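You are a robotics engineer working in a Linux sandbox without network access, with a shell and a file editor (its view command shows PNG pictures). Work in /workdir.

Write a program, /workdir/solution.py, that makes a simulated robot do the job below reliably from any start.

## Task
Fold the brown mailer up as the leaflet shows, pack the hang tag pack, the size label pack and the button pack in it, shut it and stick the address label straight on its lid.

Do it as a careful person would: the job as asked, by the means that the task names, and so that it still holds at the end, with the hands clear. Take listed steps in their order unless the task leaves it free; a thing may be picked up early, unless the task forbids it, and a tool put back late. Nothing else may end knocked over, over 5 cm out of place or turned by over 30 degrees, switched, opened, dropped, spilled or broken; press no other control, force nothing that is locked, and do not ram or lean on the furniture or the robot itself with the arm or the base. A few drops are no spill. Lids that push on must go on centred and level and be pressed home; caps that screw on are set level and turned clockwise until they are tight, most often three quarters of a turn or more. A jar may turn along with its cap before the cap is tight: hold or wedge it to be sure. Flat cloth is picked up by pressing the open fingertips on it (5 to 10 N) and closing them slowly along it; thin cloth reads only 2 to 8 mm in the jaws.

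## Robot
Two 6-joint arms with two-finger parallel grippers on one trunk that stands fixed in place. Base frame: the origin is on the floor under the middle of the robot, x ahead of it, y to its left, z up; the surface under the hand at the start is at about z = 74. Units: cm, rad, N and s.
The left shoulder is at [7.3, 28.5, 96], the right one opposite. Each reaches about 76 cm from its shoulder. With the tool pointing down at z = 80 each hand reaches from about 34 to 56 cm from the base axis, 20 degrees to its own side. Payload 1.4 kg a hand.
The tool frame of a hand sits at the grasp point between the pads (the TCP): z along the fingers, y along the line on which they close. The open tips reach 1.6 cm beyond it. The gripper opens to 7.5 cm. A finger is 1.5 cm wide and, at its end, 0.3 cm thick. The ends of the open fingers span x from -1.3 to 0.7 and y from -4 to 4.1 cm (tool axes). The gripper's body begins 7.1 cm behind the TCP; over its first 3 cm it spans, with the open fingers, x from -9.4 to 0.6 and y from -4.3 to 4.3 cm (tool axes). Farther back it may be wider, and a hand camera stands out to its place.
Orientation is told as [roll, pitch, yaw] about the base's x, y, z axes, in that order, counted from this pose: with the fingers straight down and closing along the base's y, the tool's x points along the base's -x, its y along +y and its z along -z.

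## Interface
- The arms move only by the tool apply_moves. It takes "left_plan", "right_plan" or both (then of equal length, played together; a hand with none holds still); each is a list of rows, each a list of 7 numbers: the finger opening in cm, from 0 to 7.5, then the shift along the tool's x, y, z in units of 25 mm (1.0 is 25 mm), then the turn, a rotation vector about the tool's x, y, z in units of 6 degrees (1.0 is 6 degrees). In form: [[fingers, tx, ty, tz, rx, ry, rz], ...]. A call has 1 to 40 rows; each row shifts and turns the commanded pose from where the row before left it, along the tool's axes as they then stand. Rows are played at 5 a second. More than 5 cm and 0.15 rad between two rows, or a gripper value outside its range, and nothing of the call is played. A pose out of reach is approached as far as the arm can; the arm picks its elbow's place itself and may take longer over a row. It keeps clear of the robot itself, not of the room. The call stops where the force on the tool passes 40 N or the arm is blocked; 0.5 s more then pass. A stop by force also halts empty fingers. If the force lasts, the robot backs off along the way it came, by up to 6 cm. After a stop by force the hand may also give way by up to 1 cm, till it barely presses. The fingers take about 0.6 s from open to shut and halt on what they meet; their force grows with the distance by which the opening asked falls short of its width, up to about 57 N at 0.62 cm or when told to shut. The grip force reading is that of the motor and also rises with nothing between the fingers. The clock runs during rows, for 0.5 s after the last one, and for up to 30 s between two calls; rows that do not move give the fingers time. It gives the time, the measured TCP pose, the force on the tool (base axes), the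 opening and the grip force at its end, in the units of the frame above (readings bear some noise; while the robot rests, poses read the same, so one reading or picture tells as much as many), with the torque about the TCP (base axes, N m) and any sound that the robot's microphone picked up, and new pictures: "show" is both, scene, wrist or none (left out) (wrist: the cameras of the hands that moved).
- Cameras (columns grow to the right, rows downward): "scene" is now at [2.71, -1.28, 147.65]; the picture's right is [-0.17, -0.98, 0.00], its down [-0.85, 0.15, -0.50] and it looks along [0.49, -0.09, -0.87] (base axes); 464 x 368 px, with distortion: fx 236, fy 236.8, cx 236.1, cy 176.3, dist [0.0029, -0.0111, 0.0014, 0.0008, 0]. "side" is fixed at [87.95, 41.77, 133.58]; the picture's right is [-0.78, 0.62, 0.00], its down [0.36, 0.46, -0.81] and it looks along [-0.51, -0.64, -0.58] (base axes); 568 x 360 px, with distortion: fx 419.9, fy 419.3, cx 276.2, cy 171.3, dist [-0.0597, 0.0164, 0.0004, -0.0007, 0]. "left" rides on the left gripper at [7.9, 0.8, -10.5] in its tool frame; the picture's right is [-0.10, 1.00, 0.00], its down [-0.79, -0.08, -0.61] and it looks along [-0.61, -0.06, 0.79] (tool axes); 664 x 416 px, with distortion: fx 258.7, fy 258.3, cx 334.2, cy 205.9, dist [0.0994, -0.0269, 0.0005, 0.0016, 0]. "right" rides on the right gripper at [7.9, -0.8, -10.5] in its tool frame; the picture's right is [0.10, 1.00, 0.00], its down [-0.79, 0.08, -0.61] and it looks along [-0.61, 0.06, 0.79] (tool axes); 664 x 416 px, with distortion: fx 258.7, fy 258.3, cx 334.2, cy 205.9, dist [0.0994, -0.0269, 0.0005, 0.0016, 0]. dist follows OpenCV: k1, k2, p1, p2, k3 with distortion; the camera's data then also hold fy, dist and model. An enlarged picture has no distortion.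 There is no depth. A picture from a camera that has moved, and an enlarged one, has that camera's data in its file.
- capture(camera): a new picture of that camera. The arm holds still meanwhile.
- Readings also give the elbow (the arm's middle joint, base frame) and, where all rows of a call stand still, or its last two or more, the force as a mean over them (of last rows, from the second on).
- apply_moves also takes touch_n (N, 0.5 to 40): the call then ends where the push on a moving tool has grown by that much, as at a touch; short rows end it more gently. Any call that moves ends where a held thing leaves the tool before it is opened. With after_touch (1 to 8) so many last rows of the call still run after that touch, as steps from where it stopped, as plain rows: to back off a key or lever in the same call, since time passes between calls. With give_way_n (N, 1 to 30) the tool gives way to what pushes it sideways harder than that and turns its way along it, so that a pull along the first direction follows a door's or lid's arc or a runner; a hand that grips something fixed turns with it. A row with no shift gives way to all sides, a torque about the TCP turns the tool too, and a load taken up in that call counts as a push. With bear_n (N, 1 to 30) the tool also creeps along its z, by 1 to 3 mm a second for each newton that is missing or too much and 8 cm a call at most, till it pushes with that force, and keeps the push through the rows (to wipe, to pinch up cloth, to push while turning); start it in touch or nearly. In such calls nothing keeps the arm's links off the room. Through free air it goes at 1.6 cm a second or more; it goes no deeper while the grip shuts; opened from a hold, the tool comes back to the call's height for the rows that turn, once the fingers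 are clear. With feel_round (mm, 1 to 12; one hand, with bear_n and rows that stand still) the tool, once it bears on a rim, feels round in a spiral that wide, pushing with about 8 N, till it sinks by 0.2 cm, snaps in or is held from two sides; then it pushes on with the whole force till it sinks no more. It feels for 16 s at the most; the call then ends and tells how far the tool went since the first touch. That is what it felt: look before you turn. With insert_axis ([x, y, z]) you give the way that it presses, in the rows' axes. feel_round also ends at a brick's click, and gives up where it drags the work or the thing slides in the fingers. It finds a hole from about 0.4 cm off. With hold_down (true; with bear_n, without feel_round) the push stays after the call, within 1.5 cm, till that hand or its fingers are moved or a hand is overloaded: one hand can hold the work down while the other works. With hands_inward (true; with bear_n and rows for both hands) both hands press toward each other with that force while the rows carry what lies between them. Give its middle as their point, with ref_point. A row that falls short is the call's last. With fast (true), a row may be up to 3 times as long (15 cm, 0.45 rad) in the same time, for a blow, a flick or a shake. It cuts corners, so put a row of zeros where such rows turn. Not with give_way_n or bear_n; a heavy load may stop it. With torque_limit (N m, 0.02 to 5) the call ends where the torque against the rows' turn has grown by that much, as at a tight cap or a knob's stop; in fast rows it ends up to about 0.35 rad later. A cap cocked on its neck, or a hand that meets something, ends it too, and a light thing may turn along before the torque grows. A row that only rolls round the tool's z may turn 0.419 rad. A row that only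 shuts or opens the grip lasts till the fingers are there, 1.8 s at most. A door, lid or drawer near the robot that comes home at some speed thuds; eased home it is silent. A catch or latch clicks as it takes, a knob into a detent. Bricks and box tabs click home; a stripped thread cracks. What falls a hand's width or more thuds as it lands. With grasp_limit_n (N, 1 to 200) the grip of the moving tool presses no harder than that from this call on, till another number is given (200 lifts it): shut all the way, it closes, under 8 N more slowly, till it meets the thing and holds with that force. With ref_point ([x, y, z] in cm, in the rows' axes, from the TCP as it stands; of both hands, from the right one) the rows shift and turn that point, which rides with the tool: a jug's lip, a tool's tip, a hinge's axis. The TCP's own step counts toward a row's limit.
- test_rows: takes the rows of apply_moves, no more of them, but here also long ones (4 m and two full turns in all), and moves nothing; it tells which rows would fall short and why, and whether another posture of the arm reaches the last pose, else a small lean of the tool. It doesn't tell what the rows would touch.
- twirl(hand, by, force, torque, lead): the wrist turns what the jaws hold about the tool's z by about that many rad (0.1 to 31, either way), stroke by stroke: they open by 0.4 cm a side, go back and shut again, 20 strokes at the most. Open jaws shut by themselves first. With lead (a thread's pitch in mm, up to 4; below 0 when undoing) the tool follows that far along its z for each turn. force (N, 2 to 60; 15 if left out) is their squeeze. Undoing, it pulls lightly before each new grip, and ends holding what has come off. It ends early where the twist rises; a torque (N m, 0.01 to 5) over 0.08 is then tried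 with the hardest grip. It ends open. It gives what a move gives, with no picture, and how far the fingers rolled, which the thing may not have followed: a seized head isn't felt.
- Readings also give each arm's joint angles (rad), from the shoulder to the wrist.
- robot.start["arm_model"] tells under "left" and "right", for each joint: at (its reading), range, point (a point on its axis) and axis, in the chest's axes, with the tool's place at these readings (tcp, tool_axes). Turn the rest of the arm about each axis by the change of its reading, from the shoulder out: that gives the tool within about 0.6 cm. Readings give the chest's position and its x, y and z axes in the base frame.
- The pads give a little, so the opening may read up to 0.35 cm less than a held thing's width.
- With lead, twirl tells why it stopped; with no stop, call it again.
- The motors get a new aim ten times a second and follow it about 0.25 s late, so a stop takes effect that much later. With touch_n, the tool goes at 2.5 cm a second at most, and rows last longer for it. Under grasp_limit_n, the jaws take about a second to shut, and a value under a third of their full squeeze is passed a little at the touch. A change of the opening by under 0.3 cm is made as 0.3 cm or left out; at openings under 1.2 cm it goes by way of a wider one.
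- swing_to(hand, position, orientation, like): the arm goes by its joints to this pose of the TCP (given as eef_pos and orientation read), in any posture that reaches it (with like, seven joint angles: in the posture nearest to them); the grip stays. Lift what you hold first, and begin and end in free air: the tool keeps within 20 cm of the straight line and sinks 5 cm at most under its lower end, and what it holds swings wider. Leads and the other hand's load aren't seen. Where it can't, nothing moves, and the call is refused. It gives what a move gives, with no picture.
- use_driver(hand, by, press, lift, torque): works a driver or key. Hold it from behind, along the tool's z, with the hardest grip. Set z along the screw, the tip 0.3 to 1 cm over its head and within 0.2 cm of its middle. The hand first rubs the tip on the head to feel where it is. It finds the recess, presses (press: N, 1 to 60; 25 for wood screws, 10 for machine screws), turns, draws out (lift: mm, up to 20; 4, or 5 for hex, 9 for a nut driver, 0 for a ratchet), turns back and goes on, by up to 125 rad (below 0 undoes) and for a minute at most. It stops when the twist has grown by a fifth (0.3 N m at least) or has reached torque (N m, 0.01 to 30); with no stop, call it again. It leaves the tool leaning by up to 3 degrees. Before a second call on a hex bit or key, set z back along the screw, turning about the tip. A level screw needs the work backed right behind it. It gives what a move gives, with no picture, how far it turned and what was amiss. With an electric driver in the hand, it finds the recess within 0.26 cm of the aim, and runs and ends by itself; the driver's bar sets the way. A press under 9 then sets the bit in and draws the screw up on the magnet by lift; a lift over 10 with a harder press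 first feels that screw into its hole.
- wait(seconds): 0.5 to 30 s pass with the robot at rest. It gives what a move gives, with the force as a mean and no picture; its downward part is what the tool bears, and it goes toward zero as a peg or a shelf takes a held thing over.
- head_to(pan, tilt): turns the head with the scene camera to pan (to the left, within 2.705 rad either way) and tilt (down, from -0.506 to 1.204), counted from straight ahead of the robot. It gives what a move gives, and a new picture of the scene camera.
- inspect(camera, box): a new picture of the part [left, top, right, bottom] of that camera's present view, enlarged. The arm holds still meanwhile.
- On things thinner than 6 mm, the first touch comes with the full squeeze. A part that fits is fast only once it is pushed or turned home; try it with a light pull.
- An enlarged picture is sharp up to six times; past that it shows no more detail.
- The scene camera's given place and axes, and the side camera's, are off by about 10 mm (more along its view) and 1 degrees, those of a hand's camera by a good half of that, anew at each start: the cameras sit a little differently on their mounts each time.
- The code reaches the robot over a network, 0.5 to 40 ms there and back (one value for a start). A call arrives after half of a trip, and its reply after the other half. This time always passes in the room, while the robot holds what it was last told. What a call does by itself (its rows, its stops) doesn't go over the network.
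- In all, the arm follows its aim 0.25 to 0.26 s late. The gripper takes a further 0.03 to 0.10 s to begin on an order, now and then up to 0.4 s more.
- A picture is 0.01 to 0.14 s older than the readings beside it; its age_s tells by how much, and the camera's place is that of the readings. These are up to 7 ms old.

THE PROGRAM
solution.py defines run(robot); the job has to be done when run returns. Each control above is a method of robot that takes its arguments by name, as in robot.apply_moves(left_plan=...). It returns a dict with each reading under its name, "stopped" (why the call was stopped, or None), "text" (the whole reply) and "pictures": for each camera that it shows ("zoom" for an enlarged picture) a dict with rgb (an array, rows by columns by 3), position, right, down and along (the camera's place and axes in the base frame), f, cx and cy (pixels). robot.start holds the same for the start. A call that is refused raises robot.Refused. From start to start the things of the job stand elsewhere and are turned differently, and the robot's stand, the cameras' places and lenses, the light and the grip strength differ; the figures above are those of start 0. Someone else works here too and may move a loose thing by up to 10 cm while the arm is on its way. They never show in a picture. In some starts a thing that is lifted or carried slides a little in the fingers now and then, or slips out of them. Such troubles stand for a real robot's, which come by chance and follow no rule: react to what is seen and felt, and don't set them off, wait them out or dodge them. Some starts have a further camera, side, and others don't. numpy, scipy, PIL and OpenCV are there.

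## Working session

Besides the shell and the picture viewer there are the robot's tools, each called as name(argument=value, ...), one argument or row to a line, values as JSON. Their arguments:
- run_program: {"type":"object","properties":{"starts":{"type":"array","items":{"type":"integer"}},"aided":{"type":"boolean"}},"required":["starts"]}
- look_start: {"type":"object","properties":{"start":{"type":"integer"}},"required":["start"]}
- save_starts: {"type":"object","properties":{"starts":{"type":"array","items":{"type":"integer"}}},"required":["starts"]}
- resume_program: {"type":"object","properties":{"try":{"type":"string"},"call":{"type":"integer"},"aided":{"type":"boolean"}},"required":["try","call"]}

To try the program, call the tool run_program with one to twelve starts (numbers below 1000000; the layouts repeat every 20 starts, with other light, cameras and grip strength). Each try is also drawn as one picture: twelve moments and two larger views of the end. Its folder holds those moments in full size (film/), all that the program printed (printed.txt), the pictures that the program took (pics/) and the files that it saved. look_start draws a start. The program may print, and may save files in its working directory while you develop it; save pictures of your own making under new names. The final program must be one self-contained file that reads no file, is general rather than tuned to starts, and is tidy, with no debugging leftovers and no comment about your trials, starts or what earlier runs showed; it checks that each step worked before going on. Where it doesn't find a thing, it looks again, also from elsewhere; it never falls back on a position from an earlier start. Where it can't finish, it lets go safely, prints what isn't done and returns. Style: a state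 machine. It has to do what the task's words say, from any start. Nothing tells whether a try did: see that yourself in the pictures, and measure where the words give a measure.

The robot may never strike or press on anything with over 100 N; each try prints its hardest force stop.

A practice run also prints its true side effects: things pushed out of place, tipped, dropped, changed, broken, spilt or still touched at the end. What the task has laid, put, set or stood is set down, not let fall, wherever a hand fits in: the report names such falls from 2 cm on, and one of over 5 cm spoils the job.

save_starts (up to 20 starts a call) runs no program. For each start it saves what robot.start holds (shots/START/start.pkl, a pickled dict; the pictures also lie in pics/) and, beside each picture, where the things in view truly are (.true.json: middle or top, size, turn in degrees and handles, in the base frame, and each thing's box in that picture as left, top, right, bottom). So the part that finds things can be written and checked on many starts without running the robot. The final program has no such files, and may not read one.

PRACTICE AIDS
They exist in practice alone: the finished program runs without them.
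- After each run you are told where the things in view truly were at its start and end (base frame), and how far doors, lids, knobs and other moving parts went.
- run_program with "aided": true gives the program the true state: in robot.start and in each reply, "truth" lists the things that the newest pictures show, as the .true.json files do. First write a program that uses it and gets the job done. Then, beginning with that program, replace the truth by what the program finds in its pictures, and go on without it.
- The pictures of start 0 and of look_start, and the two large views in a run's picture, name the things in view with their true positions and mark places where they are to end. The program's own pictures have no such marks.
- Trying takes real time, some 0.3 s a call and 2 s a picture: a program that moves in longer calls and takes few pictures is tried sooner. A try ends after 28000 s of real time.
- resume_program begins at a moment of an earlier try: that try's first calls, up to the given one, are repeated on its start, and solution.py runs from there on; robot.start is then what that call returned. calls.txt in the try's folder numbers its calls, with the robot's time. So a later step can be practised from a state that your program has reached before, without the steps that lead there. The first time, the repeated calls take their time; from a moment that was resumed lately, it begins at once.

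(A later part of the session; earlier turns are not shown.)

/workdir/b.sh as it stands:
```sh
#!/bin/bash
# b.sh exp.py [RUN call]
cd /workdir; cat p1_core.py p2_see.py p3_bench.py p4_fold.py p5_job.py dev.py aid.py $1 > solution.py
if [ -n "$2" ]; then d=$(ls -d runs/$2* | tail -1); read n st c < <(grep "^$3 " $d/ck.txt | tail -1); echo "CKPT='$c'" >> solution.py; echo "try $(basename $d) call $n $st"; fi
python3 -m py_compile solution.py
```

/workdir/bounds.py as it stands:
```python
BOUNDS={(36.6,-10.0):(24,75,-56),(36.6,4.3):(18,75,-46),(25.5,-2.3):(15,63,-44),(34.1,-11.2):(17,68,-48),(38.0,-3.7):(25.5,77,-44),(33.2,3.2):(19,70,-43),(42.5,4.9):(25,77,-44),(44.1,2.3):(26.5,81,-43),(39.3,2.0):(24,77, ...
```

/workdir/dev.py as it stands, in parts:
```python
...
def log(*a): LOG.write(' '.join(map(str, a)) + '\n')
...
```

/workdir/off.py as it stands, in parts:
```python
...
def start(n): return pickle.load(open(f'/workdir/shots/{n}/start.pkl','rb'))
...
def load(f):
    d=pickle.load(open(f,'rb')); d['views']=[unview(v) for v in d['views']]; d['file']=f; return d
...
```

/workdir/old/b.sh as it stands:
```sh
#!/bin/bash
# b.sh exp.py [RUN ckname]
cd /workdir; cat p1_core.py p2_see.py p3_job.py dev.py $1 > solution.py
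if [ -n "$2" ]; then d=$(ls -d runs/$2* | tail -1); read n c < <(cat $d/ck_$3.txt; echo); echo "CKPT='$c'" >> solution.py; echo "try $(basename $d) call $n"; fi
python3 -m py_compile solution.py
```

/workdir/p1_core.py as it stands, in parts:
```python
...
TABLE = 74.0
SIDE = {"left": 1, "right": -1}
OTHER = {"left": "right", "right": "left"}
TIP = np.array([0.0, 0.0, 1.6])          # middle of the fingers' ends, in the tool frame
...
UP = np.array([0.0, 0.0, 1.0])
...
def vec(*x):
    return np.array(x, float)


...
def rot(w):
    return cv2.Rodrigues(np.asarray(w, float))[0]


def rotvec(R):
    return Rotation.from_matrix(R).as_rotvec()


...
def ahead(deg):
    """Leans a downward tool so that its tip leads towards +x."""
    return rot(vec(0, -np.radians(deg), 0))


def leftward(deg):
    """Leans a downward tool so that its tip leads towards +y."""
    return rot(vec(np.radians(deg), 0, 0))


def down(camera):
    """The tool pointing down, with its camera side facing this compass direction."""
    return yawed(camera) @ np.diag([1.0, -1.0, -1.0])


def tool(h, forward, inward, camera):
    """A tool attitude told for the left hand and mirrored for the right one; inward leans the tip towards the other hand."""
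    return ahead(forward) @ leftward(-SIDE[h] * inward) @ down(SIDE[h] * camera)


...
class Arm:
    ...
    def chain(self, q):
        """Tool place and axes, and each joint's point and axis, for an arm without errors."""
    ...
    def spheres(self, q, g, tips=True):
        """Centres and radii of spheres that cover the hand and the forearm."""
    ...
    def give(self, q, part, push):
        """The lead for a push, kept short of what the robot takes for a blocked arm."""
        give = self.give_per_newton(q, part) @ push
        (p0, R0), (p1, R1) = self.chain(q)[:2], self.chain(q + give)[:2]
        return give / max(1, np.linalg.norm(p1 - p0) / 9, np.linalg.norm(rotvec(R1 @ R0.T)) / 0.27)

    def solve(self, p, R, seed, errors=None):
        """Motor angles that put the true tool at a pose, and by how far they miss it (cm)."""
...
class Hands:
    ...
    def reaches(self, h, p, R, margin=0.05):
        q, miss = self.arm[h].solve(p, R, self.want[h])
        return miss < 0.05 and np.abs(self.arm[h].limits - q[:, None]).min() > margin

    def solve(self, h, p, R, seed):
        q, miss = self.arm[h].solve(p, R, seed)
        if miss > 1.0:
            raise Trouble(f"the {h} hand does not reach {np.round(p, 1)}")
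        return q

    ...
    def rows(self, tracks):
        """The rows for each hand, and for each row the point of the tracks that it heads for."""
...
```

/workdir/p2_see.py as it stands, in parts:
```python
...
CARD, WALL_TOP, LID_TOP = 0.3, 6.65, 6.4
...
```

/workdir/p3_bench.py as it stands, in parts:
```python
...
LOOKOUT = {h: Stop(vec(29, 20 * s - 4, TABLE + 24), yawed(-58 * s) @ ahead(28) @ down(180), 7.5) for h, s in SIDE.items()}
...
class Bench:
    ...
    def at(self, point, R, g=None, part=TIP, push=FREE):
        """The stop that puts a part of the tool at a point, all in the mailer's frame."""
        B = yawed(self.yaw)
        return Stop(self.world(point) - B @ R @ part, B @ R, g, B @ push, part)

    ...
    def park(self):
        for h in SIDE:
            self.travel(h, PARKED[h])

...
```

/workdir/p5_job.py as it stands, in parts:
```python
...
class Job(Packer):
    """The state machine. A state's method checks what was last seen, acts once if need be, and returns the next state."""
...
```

```bash
cd /workdir
for n in 0 2; do echo "=== $n"; cut -c1-150 runs/095_start$n/log.txt | grep -v "^   pack\|^gauge\|label (" | head -90; done
```

```text
=== 0
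cal right 0.97 [ 1.   0.9 -0.7  2.2  2.  -2.7]
cal left 0.99 [-1.1  0.7 -0.5 -1.3 -1.  -1.3]
- 88 slide_blank
  LOOK 104 t=124 [36.1 -5.9] -3  | pred  |  | hidden back lid tuck lbe lw rw
- 104 slide_blank
  LOOK 120 t=145 [36.  -5.1] -1  | pred  |  | hidden front back lid tuck lw rw
- 120 crease_inner_wall right
   STOP 123 stopped in row 5 (right hand): the force on the tool passed its limit at 40 N (the readings are from after the stop); the commanded pose i
PRINT While folding the back ears: stopped in row 5 (right hand): the force on the tool passed its limit at 40 N (the readings are from after the stop
- 123 recover
  LOOK 133 t=158 [36.  -5.1] -1  | pred base=0 front=0 back=0 lid=0 |  | hidden back lid tuck lbe lw rw
- 138 crease_inner_wall right
    press  g=7.46 gf=0 A=-0.31,0.28 B=7.15,-0.02 lean=-2.3 f=1,-16 
    caught g=6.34 gf=6 A=0.17,0.26 B=6.51,0.22 lean=-0.4 f=-2,-13 0 2
    lean   g=6.30 gf=4 A=-0.16,0.31 B=5.81,2.32 lean=18.7 f=-3,-13 10 13
    lean   g=4.69 gf=0 A=-0.20,0.33 B=3.65,3.01 lean=34.8 f=-2,-10 -0 9
    rest   g=7.49 gf=0 A=0.35,8.88 B=7.84,8.89 lean=0.1 f=0,2 -1 9
    box [36.1 -5. ] -2
- 151 crease_inner_wall right
    press  g=7.46 gf=0 A=-0.34,0.30 B=7.11,-0.02 lean=-2.5 f=1,-15 
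    caught g=6.37 gf=4 A=0.05,0.28 B=6.41,0.19 lean=-0.8 f=-2,-13 0 10
    lean   g=6.01 gf=5 A=-0.15,0.31 B=5.54,2.23 lean=18.7 f=-3,-13 4 26
    lean   g=5.68 gf=6 A=-0.17,0.40 B=4.44,3.73 lean=35.8 f=-3,-12 5 43
    rest   g=7.49 gf=0 A=0.37,8.94 B=7.86,8.96 lean=0.2 f=0,1 -2 13
    box [36.2 -4.8] -2
- 164 crease_inner_wall right
    press  g=7.46 gf=0 A=-0.40,0.37 B=7.05,0.00 lean=-2.8 f=1,-16 
    caught g=6.34 gf=5 A=0.07,0.27 B=6.41,0.17 lean=-1.0 f=-2,-13 0 15
    lean   g=5.68 gf=8 A=0.06,0.35 B=5.45,2.14 lean=18.3 f=-3,-12 1 34
    lean   g=5.64 gf=5 A=-0.12,0.38 B=4.45,3.70 lean=36.0 f=-3,-12 4 50
    rest   g=7.46 gf=0 A=0.53,8.87 B=7.99,8.89 lean=0.1 f=0,1 -1 16
    box [36.2 -4.8] -2
- 179 crease_inner_wall left
    press  g=7.46 gf=0 A=-0.34,0.51 B=7.11,0.16 lean=-2.7 f=1,-18 
    caught g=6.40 gf=9 A=0.05,0.41 B=6.45,0.30 lean=-0.9 f=-2,-14 0 1
    lean   g=6.37 gf=7 A=-0.12,0.40 B=5.92,2.43 lean=18.5 f=-3,-13 9 13
    lean   g=5.94 gf=4 A=-0.16,0.49 B=4.65,3.98 lean=36.1 f=-3,-13 7 33
    rest   g=7.46 gf=0 A=0.18,8.90 B=7.64,8.93 lean=0.2 f=-0,1 -0 11
    box [36.4 -4.9] -2
- 192 crease_inner_wall left
    press  g=7.42 gf=0 A=-0.50,0.49 B=6.91,0.15 lean=-2.6 f=1,-17 
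    caught g=6.40 gf=8 A=-0.18,0.45 B=6.22,0.32 lean=-1.1 f=-2,-14 0 12
    lean   g=6.01 gf=6 A=0.00,0.44 B=5.70,2.36 lean=18.6 f=-3,-13 4 30
    lean   g=5.61 gf=5 A=0.11,0.54 B=4.62,3.88 lean=36.5 f=-4,-12 4 47
    rest   g=7.49 gf=0 A=0.54,9.01 B=8.03,9.01 lean=-0.0 f=0,1 -2 15
    box [36.4 -4.9] -2
- 205 crease_inner_wall left
    press  g=7.46 gf=0 A=-0.56,0.45 B=6.89,0.15 lean=-2.4 f=0,-17 
    caught g=6.37 gf=8 A=-0.14,0.43 B=6.23,0.28 lean=-1.3 f=-2,-14 0 16
    lean   g=6.01 gf=7 A=-0.15,0.43 B=5.54,2.37 lean=18.8 f=-3,-13 2 36
    lean   g=5.58 gf=4 A=-0.22,0.50 B=4.28,3.80 lean=36.2 f=-3,-12 5 51
    rest   g=7.49 gf=0 A=0.18,8.98 B=7.67,8.99 lean=0.1 f=0,1 -1 19
    box [36.2 -5.1] -2
  LOOK 224 t=264 [36.2 -5.1] -2  | pred  | ri=16 li=19 | hidden back lid tuck lbe lw rw
- 224 fold_back_ear right
    press  g=7.42 gf=0 A=-1.36,0.05 B=6.05,-0.22 lean=-2.1 f=1,-13 
    caught g=6.34 gf=8 A=-1.10,0.07 B=5.24,-0.02 lean=-0.9 f=-1,-12 2
    lean   g=4.79 gf=0 A=-0.89,0.15 B=3.60,1.81 lean=20.3 f=-3,-11 6
    lean   g=4.42 gf=0 A=-1.04,0.16 B=2.37,2.98 lean=39.5 f=-3,-11 6
    rest   g=7.49 gf=0 A=-0.42,7.68 B=7.07,7.70 lean=0.2 f=0,1 6
    box [36.2 -5.1] -2
- 237 fold_back_ear right
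    press  g=7.42 gf=0 A=-1.42,0.03 B=5.99,-0.23 lean=-2.0 f=1,-13 
    caught g=6.40 gf=5 A=-1.24,0.06 B=5.16,-0.05 lean=-1.0 f=-1,-12 8
    lean   g=5.64 gf=4 A=-1.01,0.17 B=4.27,2.16 lean=20.7 f=-3,-12 32
    lean   g=4.79 gf=7 A=-0.77,0.23 B=2.87,3.35 lean=40.6 f=-4,-11 49
    rest   g=7.49 gf=0 A=-0.24,7.58 B=7.25,7.59 lean=0.1 f=0,2 15
    box [36.1 -4.7] -2
- 250 fold_back_ear left
    press  g=7.49 gf=0 A=-1.46,0.09 B=6.02,-0.34 lean=-3.3 f=1,-13 
    caught g=6.40 gf=6 A=-1.12,-0.10 B=5.27,-0.25 lean=-1.4 f=-2,-12 2
    lean   g=4.59 gf=0 A=-0.88,-0.02 B=3.44,1.53 lean=19.7 f=-4,-9 7
    lean   g=4.59 gf=0 A=-0.96,0.12 B=2.55,3.07 lean=40.0 f=-6,-9 7
    rest   g=7.49 gf=0 A=-0.61,8.23 B=6.88,8.26 lean=0.2 f=0,-1 7
    box [36.1 -5.1] -2
- 263 fold_back_ear left
    press  g=7.49 gf=0 A=-1.41,0.05 B=6.07,-0.33 lean=-2.9 f=1,-12 
    caught g=6.37 gf=4 A=-1.17,-0.12 B=5.19,-0.29 lean=-1.5 f=-2,-12 8
    lean   g=4.82 gf=9 A=-0.65,0.07 B=3.87,1.73 lean=20.2 f=-5,-9 29
    lean   g=4.75 gf=7 A=-0.86,0.19 B=2.77,3.25 lean=40.1 f=-6,-9 49
    rest   g=7.49 gf=0 A=-0.40,8.30 B=7.08,8.36 lean=0.5 f=-0,-1 15
    box [36.1 -5.9] -2
  LOOK 282 t=335 [36.1 -5.9] -2  | pred  | ri=17 li=19 rbe=16 | hidden back lid tuck lbe lw rw
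PRINT Gave up x. Not done: folding the back ears; raising the front wall; creasing the inner walls; folding the front ears; creasing the outer walls; 
label in box frame [18.35 21.95  7.5 ] 26.0 0
END BACK_EARS 282 334.6
=== 2
cal right 0.97 [-0.5  0.7 -0.5 -0.8 -2.  -1.5]
cal left 0.98 [-0.5  0.2 -0.7  3.5 -1.2  1.9]
- 88 shift_pack hang tag pack
- 88 take_pack hang tag pack 227.2911672959961 0
- 102 slide_blank
  LOOK 118 t=140 [32.8 -3.9] -1  | pred  |  | hidden front back lid tuck lw rw
- 118 crease_inner_wall right
    press  g=7.47 gf=0 A=-0.53,0.67 B=6.92,0.15 lean=-4.0 f=1,-22 
    caught g=3.12 gf=0 A=0.11,0.50 B=3.22,0.26 lean=-4.5 f=1,-15 -0 0
    rest   g=7.49 gf=0 A=-1.24,0.46 B=6.25,0.38 lean=-0.6 f=7,168 -0 0
    box [33.2 -0.3] -6
- 127 crease_inner_wall right
PRINT While folding the back ears: the right hand was held back on its way
- 129 recover
  LOOK 139 t=160 [33.2 -0.2] -6  | pred base=0 front=0 back=0 lid=0 |  | hidden back lid tuck lw rbe rw
- 144 crease_inner_wall right
    press  g=7.50 gf=0 A=-0.56,3.36 B=6.92,2.77 lean=-4.5 f=-7,-74 
    caught g=3.90 gf=0 A=-1.04,4.21 B=2.84,3.79 lean=-6.1 f=-10,-68 -0 0
    rest   g=7.50 gf=0 A=-2.56,14.69 B=4.90,13.97 lean=-5.5 f=-5,-38 -0 0
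    box [33.2 -0.2] -6
- 153 crease_inner_wall right
    press  g=7.50 gf=0 A=-0.65,3.38 B=6.83,2.77 lean=-4.7 f=-7,-73 
    caught g=3.90 gf=0 A=-1.18,4.17 B=2.70,3.75 lean=-6.1 f=-9,-66 -0 0
    rest   g=7.50 gf=0 A=-2.94,14.74 B=4.52,13.98 lean=-5.8 f=-5,-37 -0 0
    box [33.2 -0.2] -6
- 162 crease_inner_wall right
    press  g=7.50 gf=0 A=-0.67,3.40 B=6.80,2.79 lean=-4.7 f=-7,-73 
    caught g=3.91 gf=0 A=-1.19,4.21 B=2.69,3.78 lean=-6.3 f=-10,-67 -0 0
    rest   g=7.50 gf=0 A=-2.74,14.66 B=4.73,13.94 lean=-5.5 f=-5,-37 -0 0
    box [33.2 -0.2] -6
- 173 crease_inner_wall left
    press  g=7.43 gf=0 A=-0.52,0.41 B=6.89,0.03 lean=-3.0 f=1,-18 
    caught g=6.16 gf=8 A=-0.01,0.34 B=6.15,0.24 lean=-0.9 f=-2,-13 0 2
    lean   g=6.12 gf=6 A=-0.19,0.42 B=5.62,2.35 lean=18.3 f=-3,-12 7 15
    lean   g=5.74 gf=6 A=-0.19,0.47 B=4.43,3.89 lean=36.5 f=-4,-12 5 36
    rest   g=7.50 gf=0 A=0.41,8.99 B=7.91,9.02 lean=0.2 f=-0,0 -2 10
    box [33.4 -0.4] -4
- 186 crease_inner_wall left
    press  g=7.45 gf=0 A=-0.59,0.49 B=6.84,0.06 lean=-3.3 f=1,-19 
    caught g=6.04 gf=3 A=0.58,0.36 B=6.61,0.06 lean=-2.8 f=-1,-12 -1 11
    lean   g=5.72 gf=14 A=0.50,0.36 B=5.98,2.00 lean=16.7 f=-3,-9 0 30
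    lean   g=5.64 gf=4 A=0.48,0.38 B=5.10,3.62 lean=35.0 f=-5,-8 1 48
    rest   g=7.49 gf=0 A=0.98,0.28 B=8.42,1.12 lean=6.5 f=-5,101 -2 13
    box [33.4 -0. ] -5
- 199 crease_inner_wall left
   STOP 200 stopped in row 2 (left hand): the force on the tool passed its limit at 46 N (the readings are from after the stop); the commanded pose is
PRINT While folding the back ears: stopped in row 2 (left hand): the force on the tool passed its limit at 46 N (the readings are from after the stop)
- 200 recover
  LOOK 210 t=235 [33.4 -0. ] -5  | pred base=0 front=0 back=0 lid=0 | li=15 | hidden back lid tuck lw rbe rw
- 215 crease_inner_wall right
    press  g=7.49 gf=0 A=-0.62,0.72 B=6.85,0.19 lean=-4.1 f=1,-23 
    caught g=4.28 gf=0 A=-0.95,0.88 B=3.30,0.46 lean=-5.6 f=1,-12 -0 0
    rest   g=7.49 gf=0 A=-2.82,11.58 B=4.64,10.91 lean=-5.1 f=2,-10 -0 0
    box [34.3  3. ] -6
- 224 crease_inner_wall right
    press  g=7.47 gf=0 A=-0.55,0.68 B=6.90,0.13 lean=-4.3 f=1,-20 
    caught g=4.28 gf=0 A=-0.51,0.54 B=3.76,0.22 lean=-4.3 f=1,-11 -0 0
    rest   g=7.49 gf=0 A=-2.37,11.14 B=5.09,10.57 lean=-4.4 f=1,-8 -0 0
    box [35.  6.] -10
- 233 crease_inner_wall right
    press  g=7.49 gf=0 A=-0.63,0.75 B=6.84,0.17 lean=-4.5 f=1,-19 
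    caught g=4.24 gf=0 A=-1.76,1.46 B=2.45,0.96 lean=-6.8 f=1,-15 -0 0
    rest   g=7.50 gf=0 A=-4.03,12.09 B=3.42,11.20 lean=-6.8 f=1,-10 0 0
    box [35.4  7.5] -10
- 244 crease_inner_wall left
    press  g=7.45 gf=0 A=-0.58,0.35 B=6.86,0.01 lean=-2.7 f=1,-16 
    caught g=6.42 gf=5 A=-0.34,0.29 B=6.08,0.18 lean=-1.0 f=-2,-12 0 16
    lean   g=5.81 gf=5 A=-0.30,0.39 B=5.23,2.17 lean=17.8 f=-3,-11 1 36
    lean   g=5.53 gf=10 A=-0.43,0.46 B=4.06,3.69 lean=35.8 f=-3,-11 4 52
    rest   g=7.47 gf=0 A=-0.10,8.96 B=7.37,8.98 lean=0.1 f=-0,1 -1 18
    box [35.5  7.2] -9
- 257 crease_inner_wall left
   STOP 260 stopped in row 5 (left hand): the force on the tool passed its limit at 40 N (the readings are from after the stop); the commanded pose is
PRINT While folding the back ears: stopped in row 5 (left hand): the force on the tool passed its limit at 40 N (the readings are from after the stop)
- 260 recover
  LOOK 270 t=303 [35.5  7.2] -9  | pred base=0 front=0 back=0 lid=0 | li=18 | hidden lid tuck lw rbe ro rw
- 275 crease_inner_wall right
    press  g=7.49 gf=0 A=-0.51,0.65 B=6.96,0.10 lean=-4.2 f=1,-18 
    caught g=3.97 gf=1 A=-0.17,0.48 B=3.79,0.21 lean=-3.9 f=0,-11 -0 0
    rest   g=7.47 gf=0 A=-1.71,10.90 B=5.73,10.29 lean=-4.7 f=2,-5 -0 0
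    box [35.5 10. ] -11
- 284 crease_inner_wall right
    press  g=7.47 gf=0 A=-0.59,0.75 B=6.85,0.16 lean=-4.6 f=1,-18 
    caught g=5.24 gf=4 A=0.74,0.53 B=5.98,0.46 lean=-0.7 f=-3,-16 0 3
    lean   g=5.22 gf=4 A=0.42,1.05 B=5.35,2.74 lean=18.9 f=-3,-17 12 12
    lean   g=5.24 gf=5 A=-1.56,2.56 B=2.82,5.45 lean=33.4 f=-0,-22 10 53
    rest   g=7.50 gf=0 A=-4.16,12.22 B=3.28,11.27 lean=-7.3 f=1,-10 -1 16
    box [35.3  9.7] -11
- 297 crease_inner_wall right
    press  g=7.50 gf=0 A=-0.79,0.77 B=6.68,0.15 lean=-4.8 f=1,-18 
```

```bash
cd /workdir; for n in 0 2 9 12 14; do echo "=== $n"; python3 - $n <<'E'
import sys,re
L=open(f'runs/095_start{sys.argv[1]}/log.txt').read().split('\n'); cur=None
for l in L:
    if l.startswith('- ') : 
        if cur: print(cur)
        cur=l[2:]+':'
    elif l.startswith('    lean') or l.startswith('    rest'):
        t=l.split(); cur+=' '+('R ' if 'rest' in l else '')+'/'.join(t[7:])+(' !'+t[6] if abs(int(t[6].split(',')[1]))>30 else '')+';'
    elif 'box' in l and cur and 'label' not in l: cur+=l[7:]
    elif 'STOP' in l: cur+=' STOP'
print(cur)
E
done | grep -v "recover\|take_pack\|shift_pack" | cut -c1-110; ls runs/095_start2 | head -20; sed -n 120,130p runs/095_start2/calls.txt | cut -c1-200
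```

```text
=== 0
88 slide_blank:
104 slide_blank:
120 crease_inner_wall right: STOP
138 crease_inner_wall right: 10/13; -0/9; R -1/9; [36.1 -5. ] -2
151 crease_inner_wall right: 4/26; 5/43; R -2/13; [36.2 -4.8] -2
164 crease_inner_wall right: 1/34; 4/50; R -1/16; [36.2 -4.8] -2
179 crease_inner_wall left: 9/13; 7/33; R -0/11; [36.4 -4.9] -2
192 crease_inner_wall left: 4/30; 4/47; R -2/15; [36.4 -4.9] -2
205 crease_inner_wall left: 2/36; 5/51; R -1/19; [36.2 -5.1] -2
224 fold_back_ear right: 6; 6; R 6; [36.2 -5.1] -2
237 fold_back_ear right: 32; 49; R 15; [36.1 -4.7] -2
250 fold_back_ear left: 7; 7; R 7; [36.1 -5.1] -2
263 fold_back_ear left: 29; 49; R 15; [36.1 -5.9] -2
=== 2
102 slide_blank:
118 crease_inner_wall right: R -0/0 !f=7,168; [33.2 -0.3] -6
127 crease_inner_wall right:
144 crease_inner_wall right: R -0/0 !f=-5,-38; [33.2 -0.2] -6
153 crease_inner_wall right: R -0/0 !f=-5,-37; [33.2 -0.2] -6
162 crease_inner_wall right: R -0/0 !f=-5,-37; [33.2 -0.2] -6
173 crease_inner_wall left: 7/15; 5/36; R -2/10; [33.4 -0.4] -4
186 crease_inner_wall left: 0/30; 1/48; R -2/13 !f=-5,101; [33.4 -0. ] -5
199 crease_inner_wall left: STOP
215 crease_inner_wall right: R -0/0; [34.3  3. ] -6
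224 crease_inner_wall right: R -0/0; [35.  6.] -10
233 crease_inner_wall right: R 0/0; [35.4  7.5] -10
244 crease_inner_wall left: 1/36; 4/52; R -1/18; [35.5  7.2] -9
257 crease_inner_wall left: STOP
275 crease_inner_wall right: R -0/0; [35.5 10. ] -11
284 crease_inner_wall right: 12/12; 10/53; R -1/16; [35.3  9.7] -11
297 crease_inner_wall right: R 1/22; [35.7  9.9] -10
308 crease_inner_wall left: STOP
326 crease_inner_wall right: 5/44; 10/108; R 1/53; [35.8  9.8] -10
341 crease_inner_wall left: 1/41; 2/56; R -0/24; [35.2  9.5] -12
354 crease_inner_wall left: STOP
374 crease_inner_wall left: 3/45; 3/62; R -0/26; [35.1  9. ] -11
387 crease_inner_wall left: R 1/28; [35.2  9.1] -11
396 crease_inner_wall left: R 1/28; [35.2  9.1] -11
411 fold_back_ear right: 19; 8; R 8; [35.2  9.2] -11
424 fold_back_ear right: 26; 37; R 11; [35.2  9.5] -11
437 fold_back_ear left:
454 crease_inner_wall left: STOP
474 crease_inner_wall left: R 1/28; [35.2  9.6] -11
483 crease_inner_wall left: STOP
503 crease_inner_wall left: R 1/28; [35.2  9.6] -11
512 crease_inner_wall left: R 1/28; [35.3  9.7] -11
521 crease_inner_wall left: STOP
541 crease_inner_wall left: STOP
561 crease_inner_wall left: R 1/28; [35.3 10. ] -12
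570 crease_inner_wall left: 3/53; 2/72; R -0/33; [35.2  9.2] -11
589 fold_back_ear right: 28; 40; R 13; [35.2  9.5] -11
602 fold_back_ear right: 31; 44; R 18; [35.2  9.5] -11
615 fold_back_ear left:
638 fold_back_ear right: 36; 47; R 16; [35.1 10. ] -10
651 fold_back_ear right: 33; 44; R 21; [35.  10.1] -10
664 fold_back_ear left:
687 fold_back_ear right: 39; 49; R 22; [35.  10.3] -10
700 fold_back_ear right: 41; 53; R 24; [34.9 10.3] -10
713 fold_back_ear left:
=== 9
116 slide_blank:
132 slide_blank:
148 crease_inner_wall right: 11/12; 12/30; R 0/8; [36.1 -3.8] 0
161 crease_inner_wall right: 4/26; 4/44; R -1/14; [36.1 -3.6] 1
174 crease_inner_wall right: 2/35; 1/55; R -0/23; [36.2 -3.3] 1
189 crease_inner_wall left: 1/18; 1/38; R -4/6 !f=7,102; [36.2 -3.1] 0
202 crease_inner_wall left: STOP
218 crease_inner_wall right: R 1/24; [36.4 -3.5] 0
227 crease_inner_wall right: 12/60; 12/77; R 1/36; [36.4 -3.8] 1
242 crease_inner_wall left: 0/30; 1/50; R -1/16; [36.4 -3.6] 1
255 crease_inner_wall left: 0/36; 1/53; R -1/19 !f=4,93; [36.5 -3.4] 1
268 crease_inner_wall left: 0/40; 3/55; R -1/21 !f=17,105; [36.5 -3.8] 2
287 fold_back_ear right: 26; 12; R 12; [36.1 -3.3] 3
300 fold_back_ear right: 40; 57; R 18; [35.9 -2.7] 3
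313 fold_back_ear left: 8; 8; R 8; [35.9 -2.9] 3
326 fold_back_ear left: R 5; [35.8 -2.1] 3
=== 12
116 slide_blank:
132 crease_inner_wall right: 6/17; 4/36; R -1/10; [36.7 -3.6] -1
145 crease_inner_wall right: 0/34; 1/54; R -2/18; [36.7 -3.6] 0
158 crease_inner_wall right: 0/41; 1/59; R -0/27; [36.7 -3.2] 0
173 crease_inner_wall left: 2/18; 2/35; R -2/9; [36.9 -5. ] 0
186 crease_inner_wall left: 4/29; 5/45; R -1/14; [37.  -5.1] 1
199 crease_inner_wall left: 2/35; 3/49; R -1/17; [37.1 -5.5] 2
218 fold_back_ear right: 7; 7; R 7; [37.2 -5.4] 2
231 fold_back_ear right: 33; 49; R 15; [37.  -4.6] 2
244 fold_back_ear left: 8; 8; R 8; [37.  -4.9] 2
257 fold_back_ear left: 30; 50; R 20; [37.  -5.6] 2
=== 14
88 slide_blank:
104 slide_blank:
120 crease_inner_wall right: 6/15; 6/34; R -0/11; [37.1 -3.7] 0
133 crease_inner_wall right: 5/28; 5/46; R -0/19; [37.  -3.4] 0
146 crease_inner_wall right: 1/40; 4/56; R -0/23; [37.1 -3.4] 0
161 crease_inner_wall left: 10/12; 4/34; R -2/9; [37.2 -3.9] 1
174 crease_inner_wall left: 4/28; 6/44; R -0/18; [37.2 -4. ] 1
187 crease_inner_wall left: 4/36; 4/54; R -0/23; [37.3 -4.5] 2
206 fold_back_ear right: 2; 2; R 2; [37.3 -4.8] 1
219 fold_back_ear right: 30; 48; R 19; [37.3 -4.6] 1
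232 fold_back_ear left: 9; 9; R 9; [37.3 -4.9] 1
245 fold_back_ear left: 35; 54; R 18; [37.3 -5.6] 1
calls.txt
ck.txt
d0007_over.pkl
d0084_label.pkl
d0086_pack.pkl
d0087_pack.pkl
d0088_pack.pkl
d0091_hpack.pkl
d0118_look.pkl
d0127_glance.pkl
d0139_look.pkl
d0153_glance.pkl
d0162_glance.pkl
d0171_glance.pkl
d0186_glance.pkl
d0199_glance.pkl
d0210_look.pkl
d0224_glance.pkl
d0233_glance.pkl
d0242_glance.pkl
120 143.4 s swing_to
121 144.7 s apply_moves
122 147.8 s apply_moves
123 147.8 s capture
124 148.9 s apply_moves
125 150.2 s apply_moves
126 150.2 s capture
127 150.9 s apply_moves
128 151.7 s apply_moves
129 152.4 s apply_moves
130 153.3 s apply_moves
```

```bash
cd /workdir; python3 - <<'E'
import pickle,collections,re
d=pickle.load(open('runs/016_start12/probe.pkl','rb'))
print(type(d),len(d)); print(d[0])
c=collections.Counter()
for x in d:
    t=[y for y in x if isinstance(y,str)] if not isinstance(x,dict) else [str(x)]
    c[re.sub(r'[\d.]+','#',t[-1])[:260]]+=1
for k,v in c.most_common(12): print(v,k)
E
cat dry.py; grep -rh "fall short\|falls short" runs/*/printed.txt | sed 's/[0-9.]\+/#/g' | cut -c1-220 | sort | uniq -c | sort -rn | head -8
```

```text
<class 'list'> 260
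((array([27.21485926, -0.74691904, 85.38928904]), array([[-0.82838953, -0.5563345 ,  0.06528934],
       [-0.55707935,  0.80603712, -0.19991687],
       [ 0.05859502, -0.20198039, -0.97763518]])), (array([39.15594151,  0.73658578, 79.0191695 ]), array([[-0.75453858, -0.62131454,  0.21128128],
       [-0.46318281,  0.73226972,  0.49924216],
       [-0.4649013 ,  0.27883561, -0.84030797]])), 'left hand would fall short: row 21 (row 21: the arm would meet the other arm; short by 0.8 cm and 0.0 rad; another posture of the arm reaches the last pose)')
150 every row is in reach
65 left hand would fall short: row #, #, # (row #: the arm would meet the other arm; short by # cm and # rad; another posture of the arm reaches the last pose)
right hand would fall short: row #, # (row #: the arm would meet the other arm; short by # cm and # rad
20 left hand would fall short: row #, # (row #: the arm would meet the other arm; short by # cm and # rad; another posture of the arm reaches the last pose)
right hand would fall short: row #, # (row #: the arm would meet the other arm; short by # cm and # rad; a
6 left hand would fall short: row # (row #: the arm would meet the other arm; short by # cm and # rad; another posture of the arm reaches the last pose)
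5 left hand would fall short: row #, # (row #: the arm would meet the other arm; short by # cm and # rad; another posture of the arm reaches the last pose)
right hand would fall short: row # (row #: the arm would meet the other arm; short by # cm and # rad; anot
4 left hand would fall short: row #, #, #, #, #, #, #, #, #, #, #, #, #, #, #, #, #, #, #, #, # (row #: the arm would meet the robot's body; short by # cm and # rad; no clear posture reaches the last pose from here; it does with the tool turned by [-#, #, -#] ra
2 left hand would fall short: row # (row #: the arm would meet the other arm; short by # cm and # rad; another posture of the arm reaches the last pose)
right hand would fall short: row #, # (row #: the arm would meet the other arm; short by # cm and # rad; anot
2 right hand would fall short: row #, #, #, #, #, #, #, #, #, #, #, #, #, #, #, #, #, #, #, #, # (row #: the arm would meet the robot's body; short by # cm and # rad; no clear posture reaches the last pose from here; it does with the tool turned by [-#, #, -#] r
1 left hand would fall short: row # (row #: the arm would meet the other arm; short by # cm and # rad; another posture of the arm reaches the last pose)
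right hand would fall short: row # (row #: the arm would meet the other arm; short by # cm and # rad; another
1 right hand would fall short: row #, #, #, #, #, #, #, #, #, #, #, #, #, #, #, #, #, #, #, # (row #: the arm would meet the robot's body; short by # cm and # rad; no clear posture reaches the last pose from here; it does with the tool turned by [-#, #, -#] rad 
1 left hand would fall short: row #, #, #, # (row #: the arm would meet the other arm; short by # cm and # rad; no clear posture reaches the last pose from here; it does with the tool turned by [-#, -#, -#] rad about the base axes)
right hand would fall short: r
1 left hand would fall short: row #, # (row #: the arm would meet the other arm; short by # cm and # rad; another posture of the arm reaches the last pose)
right hand would fall short: row #, #, #, #, #, #, #, #, #, #, #, #, #, #, #, #, #, #, #, # (row #: the ar
from off import *
from bounds import BOUNDS
import traceback
class Fake:
    class Refused(Exception): pass
    def __init__(s,n): s.start=start(n); s.n=0; s.rows=0; s.held=None
    def reply(s):
        H=s.job.hands; r=dict(s.start); r.update(text='click click',stopped=None)
        for h in SIDE:
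            p,R=H.arm[h].chain(H.want[h])[:2]
            r[h+'_eef_pos']=p; r[h+'_orientation']=Rotation.from_matrix(R@down(180).T).as_euler('xyz'); r[h+'_joint angles']=np.insert(H.want[h],2,0); r[h+'_grip_width']=max(H.opening[h],s.held or 0)
        s.n+=1; return r
    def apply_moves(s,**k): s.rows+=len(k.get('left_plan') or k['right_plan']); return s.reply()
    def swing_to(s,**k): return s.reply()
class Dry(Job):
    def __init__(s,n):
        r=Fake(n%20); r.job=s; Job.__init__(s,r); T={}; seed=n; n%=20
        for f in glob.glob(f'shots/{n}/pics/*.true.json'): T.update({t['name']:t for t in json.load(open(f))['things']})
        t=T['brown mailer']; s.centre=vec(*t['centre'][:2],74); s.yaw=t['yaw']+90
        s.packs={k:(vec(*T[k]['centre']),T[k]['yaw']) for k in PACKS}; s.label=vec(*T['address label']['centre']),T['address label']['yaw']+90
        f,l,w=BOUNDS[tuple(t['centre'][:2])]; s.table_front,s.wall,s.leaflet=f,w,np.linspace((l,-25,0),(l,25,0),40); s.state=State.PLACE; s.notes=[]
        if seed>=20:
            rg=np.random.default_rng(seed); s.packs={}
            for k in PACKS:
                while True:
                    c=vec(rg.uniform(max(22,f+5),min(l-4,70)),rg.uniform(w+6.5,-13),74.8); y=rg.uniform(-180,180)
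                    if blank_gap(vec(*s.centre[:2],s.yaw),block(c,y,PACKS[k].size,1.5))>1.5 and all(np.linalg.norm(c-o[0])>10.5 for o in s.packs.values()): break
                s.packs[k]=c,y
            s.first=dict(s.packs)
        sol=s.hands.solve
        def solve(h,p,R,seed):
            q,miss=s.hands.arm[h].solve(p,R,seed)
            if miss>0.15: s.note(f'miss {h} {miss:.1f}',1)
            return sol(h,p,R,seed)
        s.hands.solve=solve
        play=s.hands.play
        def pl(tracks,*a):
            for h,t in tracks.items():
                j=max(np.abs(b[0]-a_[0]).max() for a_,b in zip(t,t[1:]))
                if j>0.6 and sys._getframe(1).f_code.co_name=='move': s.note(f'jump {h} {j:.1f}',1)
            return play(tracks,*a)
        s.hands.play=pl
        sw=s.hands.swing
        def swing(h,route,g):
            st=s.hands.want[h]; legs=[np.linspace(a,b,12)[1:] for a,b in zip([st]+route,route)]
            c=s.clearance(h,np.vstack(legs),g,s.obstacles()); c0=s.clearance(h,[st],g,s.obstacles()); c1=s.clearance(h,route[-1:],g,s.obstacles())
            if c<0.3: s.note(f'tight {h} {c:.1f} (start {c0:.1f} end {c1:.1f})',1)
            return sw(h,route,g)
        s.hands.swing=swing
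    def note(s,t,k=0):
        names=[f.name for f in traceback.extract_stack() if f.filename[:2] in('p4','p5') and f.name not in('run',)]
        t='/'.join(names[1:3] or names)+' '+t
        if not s.notes or s.notes[-1][:len(t)-4]!=t[:-4]: s.notes.append(t)
    def look(s,*c):
        for h in SIDE: s.travel(h,LOOKOUT[h])
    def find_packs(s,n): s.park()
    def find_label(s): s.park()
    def hand_view(s,h): pass
    def overview(s): pass
    def close_up(s,*a): pass
    def check_held(s,n): pass
    def slide_blank(s,way): s.note(f'slide {way[0]} -> {way[-1]}'); Job.slide_blank(s,way)
    def shift_pack(s,n,way): r=Job.shift_pack(s,n,way); s.note(f'shift {n[:4]} {r} {s.packs[n][0][:2].round()}'); return r
    def draw_pack_in(s,n):
        r=Job.draw_pack_in(s,n); c,y=s.packs[n]
        if r: d=(s.hands.goal('right')[0]+s.hands.goal('right')[1]@TIP-c)*(1,1,0); s.packs[n]=c+7*unit(d),y; s.note('drawn')
        return r
    def recover(s): raise GiveUp('trouble')
import off
off.fit_pack=lambda v,n,c,y:(c,y); off.fit_label=lambda v,c,y:(c,y); off.fit_hanging_label=lambda *a:(0,0,0)
for n in map(int,sys.argv[1:]):
    t=time.process_time(); j=Dry(n); j.run(); print('==',n,j.state.name,j.centre,'calls',j.robot.n,'rows',j.robot.rows,'cpu %.0f'%(time.process_time()-t))
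    if j.state.name!='DONE': print(getattr(j,'first',''),j.packs,j.wall,j.table_front)
    print('    ','; '.join(k.replace('moved_to_place ','') for k in Counter(j.notes) if not any(w in k for w in ('crease_outer_wall/press_on tight','do_outer_walls tight','hold_back_up tight','do_side_walls tight','do_lid tight','slide ['))))
      1 right hand would fall short: row #, # (row #: the arm would meet the other arm; short by # cm and # rad; another posture of the arm reaches the last pose)
      1 left hand would fall short: row #, #, # (row #: the arm would meet the other arm; short by # cm and # rad; another posture of the arm reaches the last pose)
      1 left hand would fall short: row # (row #: the arm would meet the other arm; short by # cm and # rad; another posture of the arm reaches the last pose)
      1 left hand would fall short: row # (row #: the arm can't take that pose from this posture; short by # cm and # rad; no clear posture reaches the last pose from here; it does with the tool turned by [-#, #, #] rad about th
```

```bash
cd /workdir; cat > t1.py <<'E'
from off import *
class Fake:
    class Refused(Exception): pass
    def __init__(s,n): s.start=start(n)
j=Job(Fake(9)); H=j.hands
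for h in SIDE: H.want[h]=H.solve(h,*LOOKOUT[h][:2],H.want[h])
def check(h,crease,out,R,d):
    crease,out=vec(*crease,CARD),vec(*out,0); side,axis=-np.sign(R[:,1]@out),np.cross(out,UP); foot=crease-d*out; best=-5; plat=99; oth=99; q=H.want[h]
    for lean in range(-5,66,5):
        st=j.at(foot,rot(axis*np.radians(lean))@R,6.5,vec(0.6,side*3.25,1.6),-13*UP-4*out); arm=H.arm[h]
        q,miss=arm.solve(st.p,st.R,q); qq=q+arm.give(q,st.part,st.push)
        if miss>.05 or np.abs(arm.limits-q[:,None]).min()<.08 or (qq<arm.limits[:,0]).any() or (qq>arm.limits[:,1]).any(): break
        best=lean; c,r=arm.spheres(qq,6.5); plat=min(plat,(np.maximum(c[:,0]-15.5,c[:,2]-86.3)-r).min())
        o,ro=H.arm[OTHER[h]].spheres(H.want[OTHER[h]],7.5); oth=min(oth,(np.linalg.norm(c[:,None]-o,axis=2)-ro-r[:,None]).min())
    return f'{best:3d}/{plat:4.1f}/{oth:4.1f}'
for c in ((32,-4),(36,-4),(39,-2)):
    j.centre=vec(*c,74); print(c)
    for nm,h,cr,out,d in (('ri','right',(-1,-15.45),(0,-1),.6),('li','left',(-1,15.45),(0,1),.6),('rbe','right',(8.3,-8.5),(0,-1),1.7),('lbe R','right',(8.3,8.5),(0,1),1.7),('lbe L','left',(8.3,8.5),(0,1),1.7)):
        print(f'{nm:6}',' | '.join(check(h,cr,out,ahead(f)@down(180),d) for f in (-10,0,8,15,22,30)))
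    print('F     ',' | '.join(check('right',(-5.67,-4),(-1,0),leftward(f)@down(270),.7) for f in (0,10,25,35)))
E
python3 t1.py
```

```text
(32, -4)
ri      50/ 8.0/17.4 |  55/ 5.0/14.8 |  60/ 2.7/13.0 |  65/ 0.7/11.6 |  65/-1.1/10.4 |  65/-3.0/ 9.9
li      40/ 7.8/20.2 |  45/ 5.0/17.1 |  50/ 2.7/14.3 |  55/ 0.9/12.1 |  60/-0.9/10.5 |  60/-2.6/10.2
rbe     25/13.2/20.0 |  35/13.4/16.4 |  45/11.5/13.9 |  50/ 9.6/11.7 |  55/ 7.8/ 9.8 |  60/ 5.9/ 8.6
lbe R   -5/99.0/99.0 |  -5/99.0/99.0 |  65/10.6/10.1 |  65/ 9.0/ 8.8 |  65/ 7.6/ 8.0 |  65/ 6.3/ 7.2
lbe L   10/12.0/24.6 |  20/12.6/20.0 |  30/11.0/16.4 |  35/ 9.6/14.6 |  40/ 7.8/12.7 |  50/ 6.0/ 9.8
F       45/ 1.5/ 8.7 |  50/ 1.1/11.7 |  55/ 0.7/16.9 |  60/ 0.6/20.4
(36, -4)
ri      45/11.8/19.8 |  55/ 8.8/16.6 |  60/ 6.5/14.7 |  65/ 4.5/13.5 |  65/ 2.6/12.6 |  65/ 0.7/11.6
li      35/11.6/23.0 |  40/ 8.8/19.8 |  50/ 6.5/16.8 |  50/ 4.6/15.2 |  55/ 2.8/13.2 |  60/ 1.0/11.8
rbe     10/12.4/23.8 |  30/11.2/19.3 |  40/11.2/16.6 |  45/12.5/14.6 |  55/10.5/12.2 |  60/ 9.6/10.6
lbe R   -5/99.0/99.0 |  -5/99.0/99.0 |  -5/99.0/99.0 |  65/ 9.6/11.5 |  65/11.6/10.1 |  65/10.3/ 9.3
lbe L    0/11.6/28.7 |  15/ 9.8/23.2 |  25/ 9.1/19.3 |  30/11.5/17.2 |  35/10.8/15.6 |  45/ 8.9/12.8
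F       40/ 5.3/ 9.9 |  45/ 5.0/12.7 |  50/ 4.6/17.7 |  55/ 4.4/21.0
(39, -2)
ri      40/14.6/20.3 |  50/11.7/17.2 |  55/ 9.4/15.1 |  60/ 7.4/13.7 |  65/ 5.5/12.7 |  65/ 3.6/11.7
li      30/14.2/26.3 |  40/11.7/22.7 |  50/ 9.4/19.9 |  55/ 7.4/18.0 |  60/ 5.6/16.1 |  65/ 3.7/14.6
rbe     -5/13.3/26.7 |  15/11.4/21.6 |  30/10.1/18.5 |  35/12.3/16.1 |  45/11.0/13.8 |  55/10.1/11.3
lbe R   -5/99.0/99.0 |  -5/99.0/99.0 |  -5/99.0/99.0 |  -5/99.0/99.0 |  -5/99.0/99.0 |  65/10.0/ 9.5
lbe L   -5/99.0/99.0 |  10/11.3/27.5 |  20/10.4/23.4 |  30/ 9.4/20.1 |  35/11.9/18.3 |  45/10.3/16.0
F       30/ 8.3/ 9.4 |  40/ 7.9/11.9 |  45/ 7.1/16.7 |  50/ 6.4/20.0
```

```bash
cd /workdir; cat > x.py <<'E'
def run(robot):
    s = Job(robot); H = s.hands; s.centre = vec(60, 0, TABLE); s.park(); rg = np.random.default_rng(1); out = []
    while len(out) < 260:
        h = ('left', 'right')[len(out) % 2]; arm = H.arm[h]
        R = tool(h, rg.uniform(-15, 50), rg.uniform(-50, 50), rg.choice([180, 180, 90, 130, 220])); y = SIDE[h] * rg.uniform(-5, 22); z = rg.uniform(72, 80)
        def q_at(x): return arm.solve(vec(x, y, z) - R @ TIP, R, H.want[h])
        def plat(q):
            c, r = arm.spheres(q, 7.5); return (np.maximum(c[:, 0] - 15.5, c[:, 2] - 86.3) - r).min()
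        x0 = 34 - plat(q_at(34)[0]) + 7
        xs = x0 - 0.5 * np.arange(24)
        if any(not H.reaches(h, vec(x, y, z) - R @ TIP, R, 0.1) for x in xs[[0, 14, 18]]): continue
        poses = [arm.chain(H.want[h] + k * (q_at(x0)[0] - H.want[h]))[:2] for k in (.25, .5, .75)]
        poses = [(p + (4 * UP + vec(3, 0, 0)), Q) for p, Q in poses] + [(vec(x, y, z) - R @ TIP, R) for x in xs]
        rows, (p0, R0) = [], H.sent[h]
        for p, Q in poses:
            rows.append(np.r_[7.5, R0.T @ (p - p0) / 2.5, np.degrees(rotvec(R0.T @ Q)) / 6].tolist()); p0, R0 = p, Q
        try: r = robot.test_rows(**{h + '_plan': rows})
        except robot.Refused as e: out.append((h, None, str(e))); continue
        out.append((h, poses, r['text']))
    log({k: v for k, v in r.items() if k != 'pictures'})
    pickle.dump(out, open('probe.pkl', 'wb'))
E
./b.sh x.py
```

```text
(no output)
```

run_program(
  starts=[2],
)

```text
start 2: the program ran to its end; ended at 15 s after 264 calls; force stops 0; side effects: none; picture: runs/096_start2/film.png
truly, at the start (base frame, cm): brown mailer middle [25.5, -2.3, 74.1], turned -96.0 degrees; hang tag pack middle [39.0, -32.9, 74.8], turned 47.0 degrees; brown mailer inside top [25.9, -2.3, 74.3], turned -96.0 degrees; size label pack middle [52.4, -30.7, 74.8], turned -74.0 degrees; button pack middle [24.0, -33.9, 74.8], turned -62.0 degrees; address label middle [46.4, 27.2, 81.5], turned -109.0 degrees; brown mailer left outer wall middle [26.8, 9.6, 74.1], turned to -0.0 degrees (shut 90.0, open 0.0); brown mailer back wall middle [34.3, -3.2, 74.1], turned to -0.0 degrees (shut 90.0, open 0.0); brown mailer left back ear middle [35.3, 7.7, 74.1], turned to 0.0 degrees (shut 90.0, open 0.0); brown mailer left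 wall top middle [27.2, 13.1, 74.1], turned to 0.0 degrees (shut 90.0, open 0.0); brown mailer front wall middle [16.8, -1.4, 74.1], turned to 0.0 degrees (shut 90.0, open 0.0); brown mailer left front ear middle [18.1, 9.5, 74.1], turned to -0.0 degrees (shut 90.0, open 0.0); brown mailer left inner wall middle [27.5, 16.5, 74.1], turned to 0.0 degrees (shut 90.0, open 0.0); brown mailer lid middle [42.9, -4.1, 74.1], turned to -0.0 degrees (shut 90.0, open 0.0); brown mailer left lid wing middle [44.0, 5.9, 74.1], turned to 0.0 degrees (shut 90.0, open 0.0); brown mailer right outer wall middle [24.3, -14.2, 74.1], turned to -0.0 degrees (shut 90.0, open 0.0)
truly, at the end (base frame, cm): brown mailer middle [25.5, -2.3, 74.1], turned -96.0 degrees; hang tag pack middle [39.0, -32.9, 74.8], turned 47.0 degrees; brown mailer inside top [25.9, -2.3, 74.3], turned -96.0 degrees; size label pack middle [52.4, -30.7, 74.8], turned -74.0 degrees; button pack middle [24.0, -33.9, 74.8], turned -62.0 degrees; address label middle [46.4, 27.2, 81.5], turned -109.0 degrees; brown mailer right inner wall middle [23.6, -21.1, 74.1], turned to 0.0 degrees (shut 90.0, open 0.0); brown mailer right wall top middle [23.9, -17.7, 74.1], turned to 0.0 degrees (shut 90.0, open 0.0); brown mailer left inner wall middle [27.5, 16.5, 74.1], turned to 0.0 degrees (shut 90.0, open 0.0); brown mailer right outer wall middle [24.3, -14.2, 74.1], turned to -0.0 degrees (shut 90.0, open 0.0); brown mailer left wall top middle [27.2, 13.1, 74.1], turned to 0.0 degrees (shut 90.0, open 0.0); brown mailer right back ear middle [33.0, -14.1, 74.1], turned to 0.0 degrees (shut 90.0, open 0.0); yellow t-shirt middle [31.0, 52.3, 76.6], its own corners (two of the hem, then the upper outer ends) [[36.6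, 56.8, 76.0], [36.3, 53.6, 74.5], [30.7, 55.1, 74.5], [36.4, 41.9, 74.5]], the middle of its top edge [27.6, 50.7, 74.8], 23% lying open; brown mailer right front ear middle [15.8, -12.3, 74.1], turned to -0.0 degrees (shut 90.0, open 0.0); brown mailer left outer wall middle [26.8, 9.6, 74.1], turned to -0.0 degrees (shut 90.0, open 0.0); brown mailer left front ear middle [18.1, 9.5, 74.1], turned to -0.0 degrees (shut 90.0, open 0.0)
truly, parts that move: brown mailer left outer wall turns from 90 (shut) to 0 (open) degrees: -0 at the start, -0 to -0 on the way, -0 at the end; brown mailer back wall turns from 90 (shut) to 0 (open) degrees: -0 at the start, -0 to -0 on the way, -0 at the end; brown mailer left back ear turns from 90 (shut) to 0 (open) degrees: 0 at the start, 0 to 0 on the way, 0 at the end; brown mailer left wall top turns from 90 (shut) to 0 (open) degrees: 0 at the start, 0 to 0 on the way, 0 at the end; brown mailer front wall turns from 90 (shut) to 0 (open) degrees: 0 at the start, 0 to 0 on the way, 0 at the end; brown mailer left front ear turns from 90 (shut) to 0 (open) degrees: -0 at the start, -0 to -0 on the way, -0 at the end; brown mailer left inner wall turns from 90 (shut) to 0 (open) degrees: 0 at the start, 0 to 0 on the way, 0 at the end; brown mailer lid turns from 90 (shut) to 0 (open) degrees: -0 at the start, -0 to -0 on the way, -0 at the end
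```

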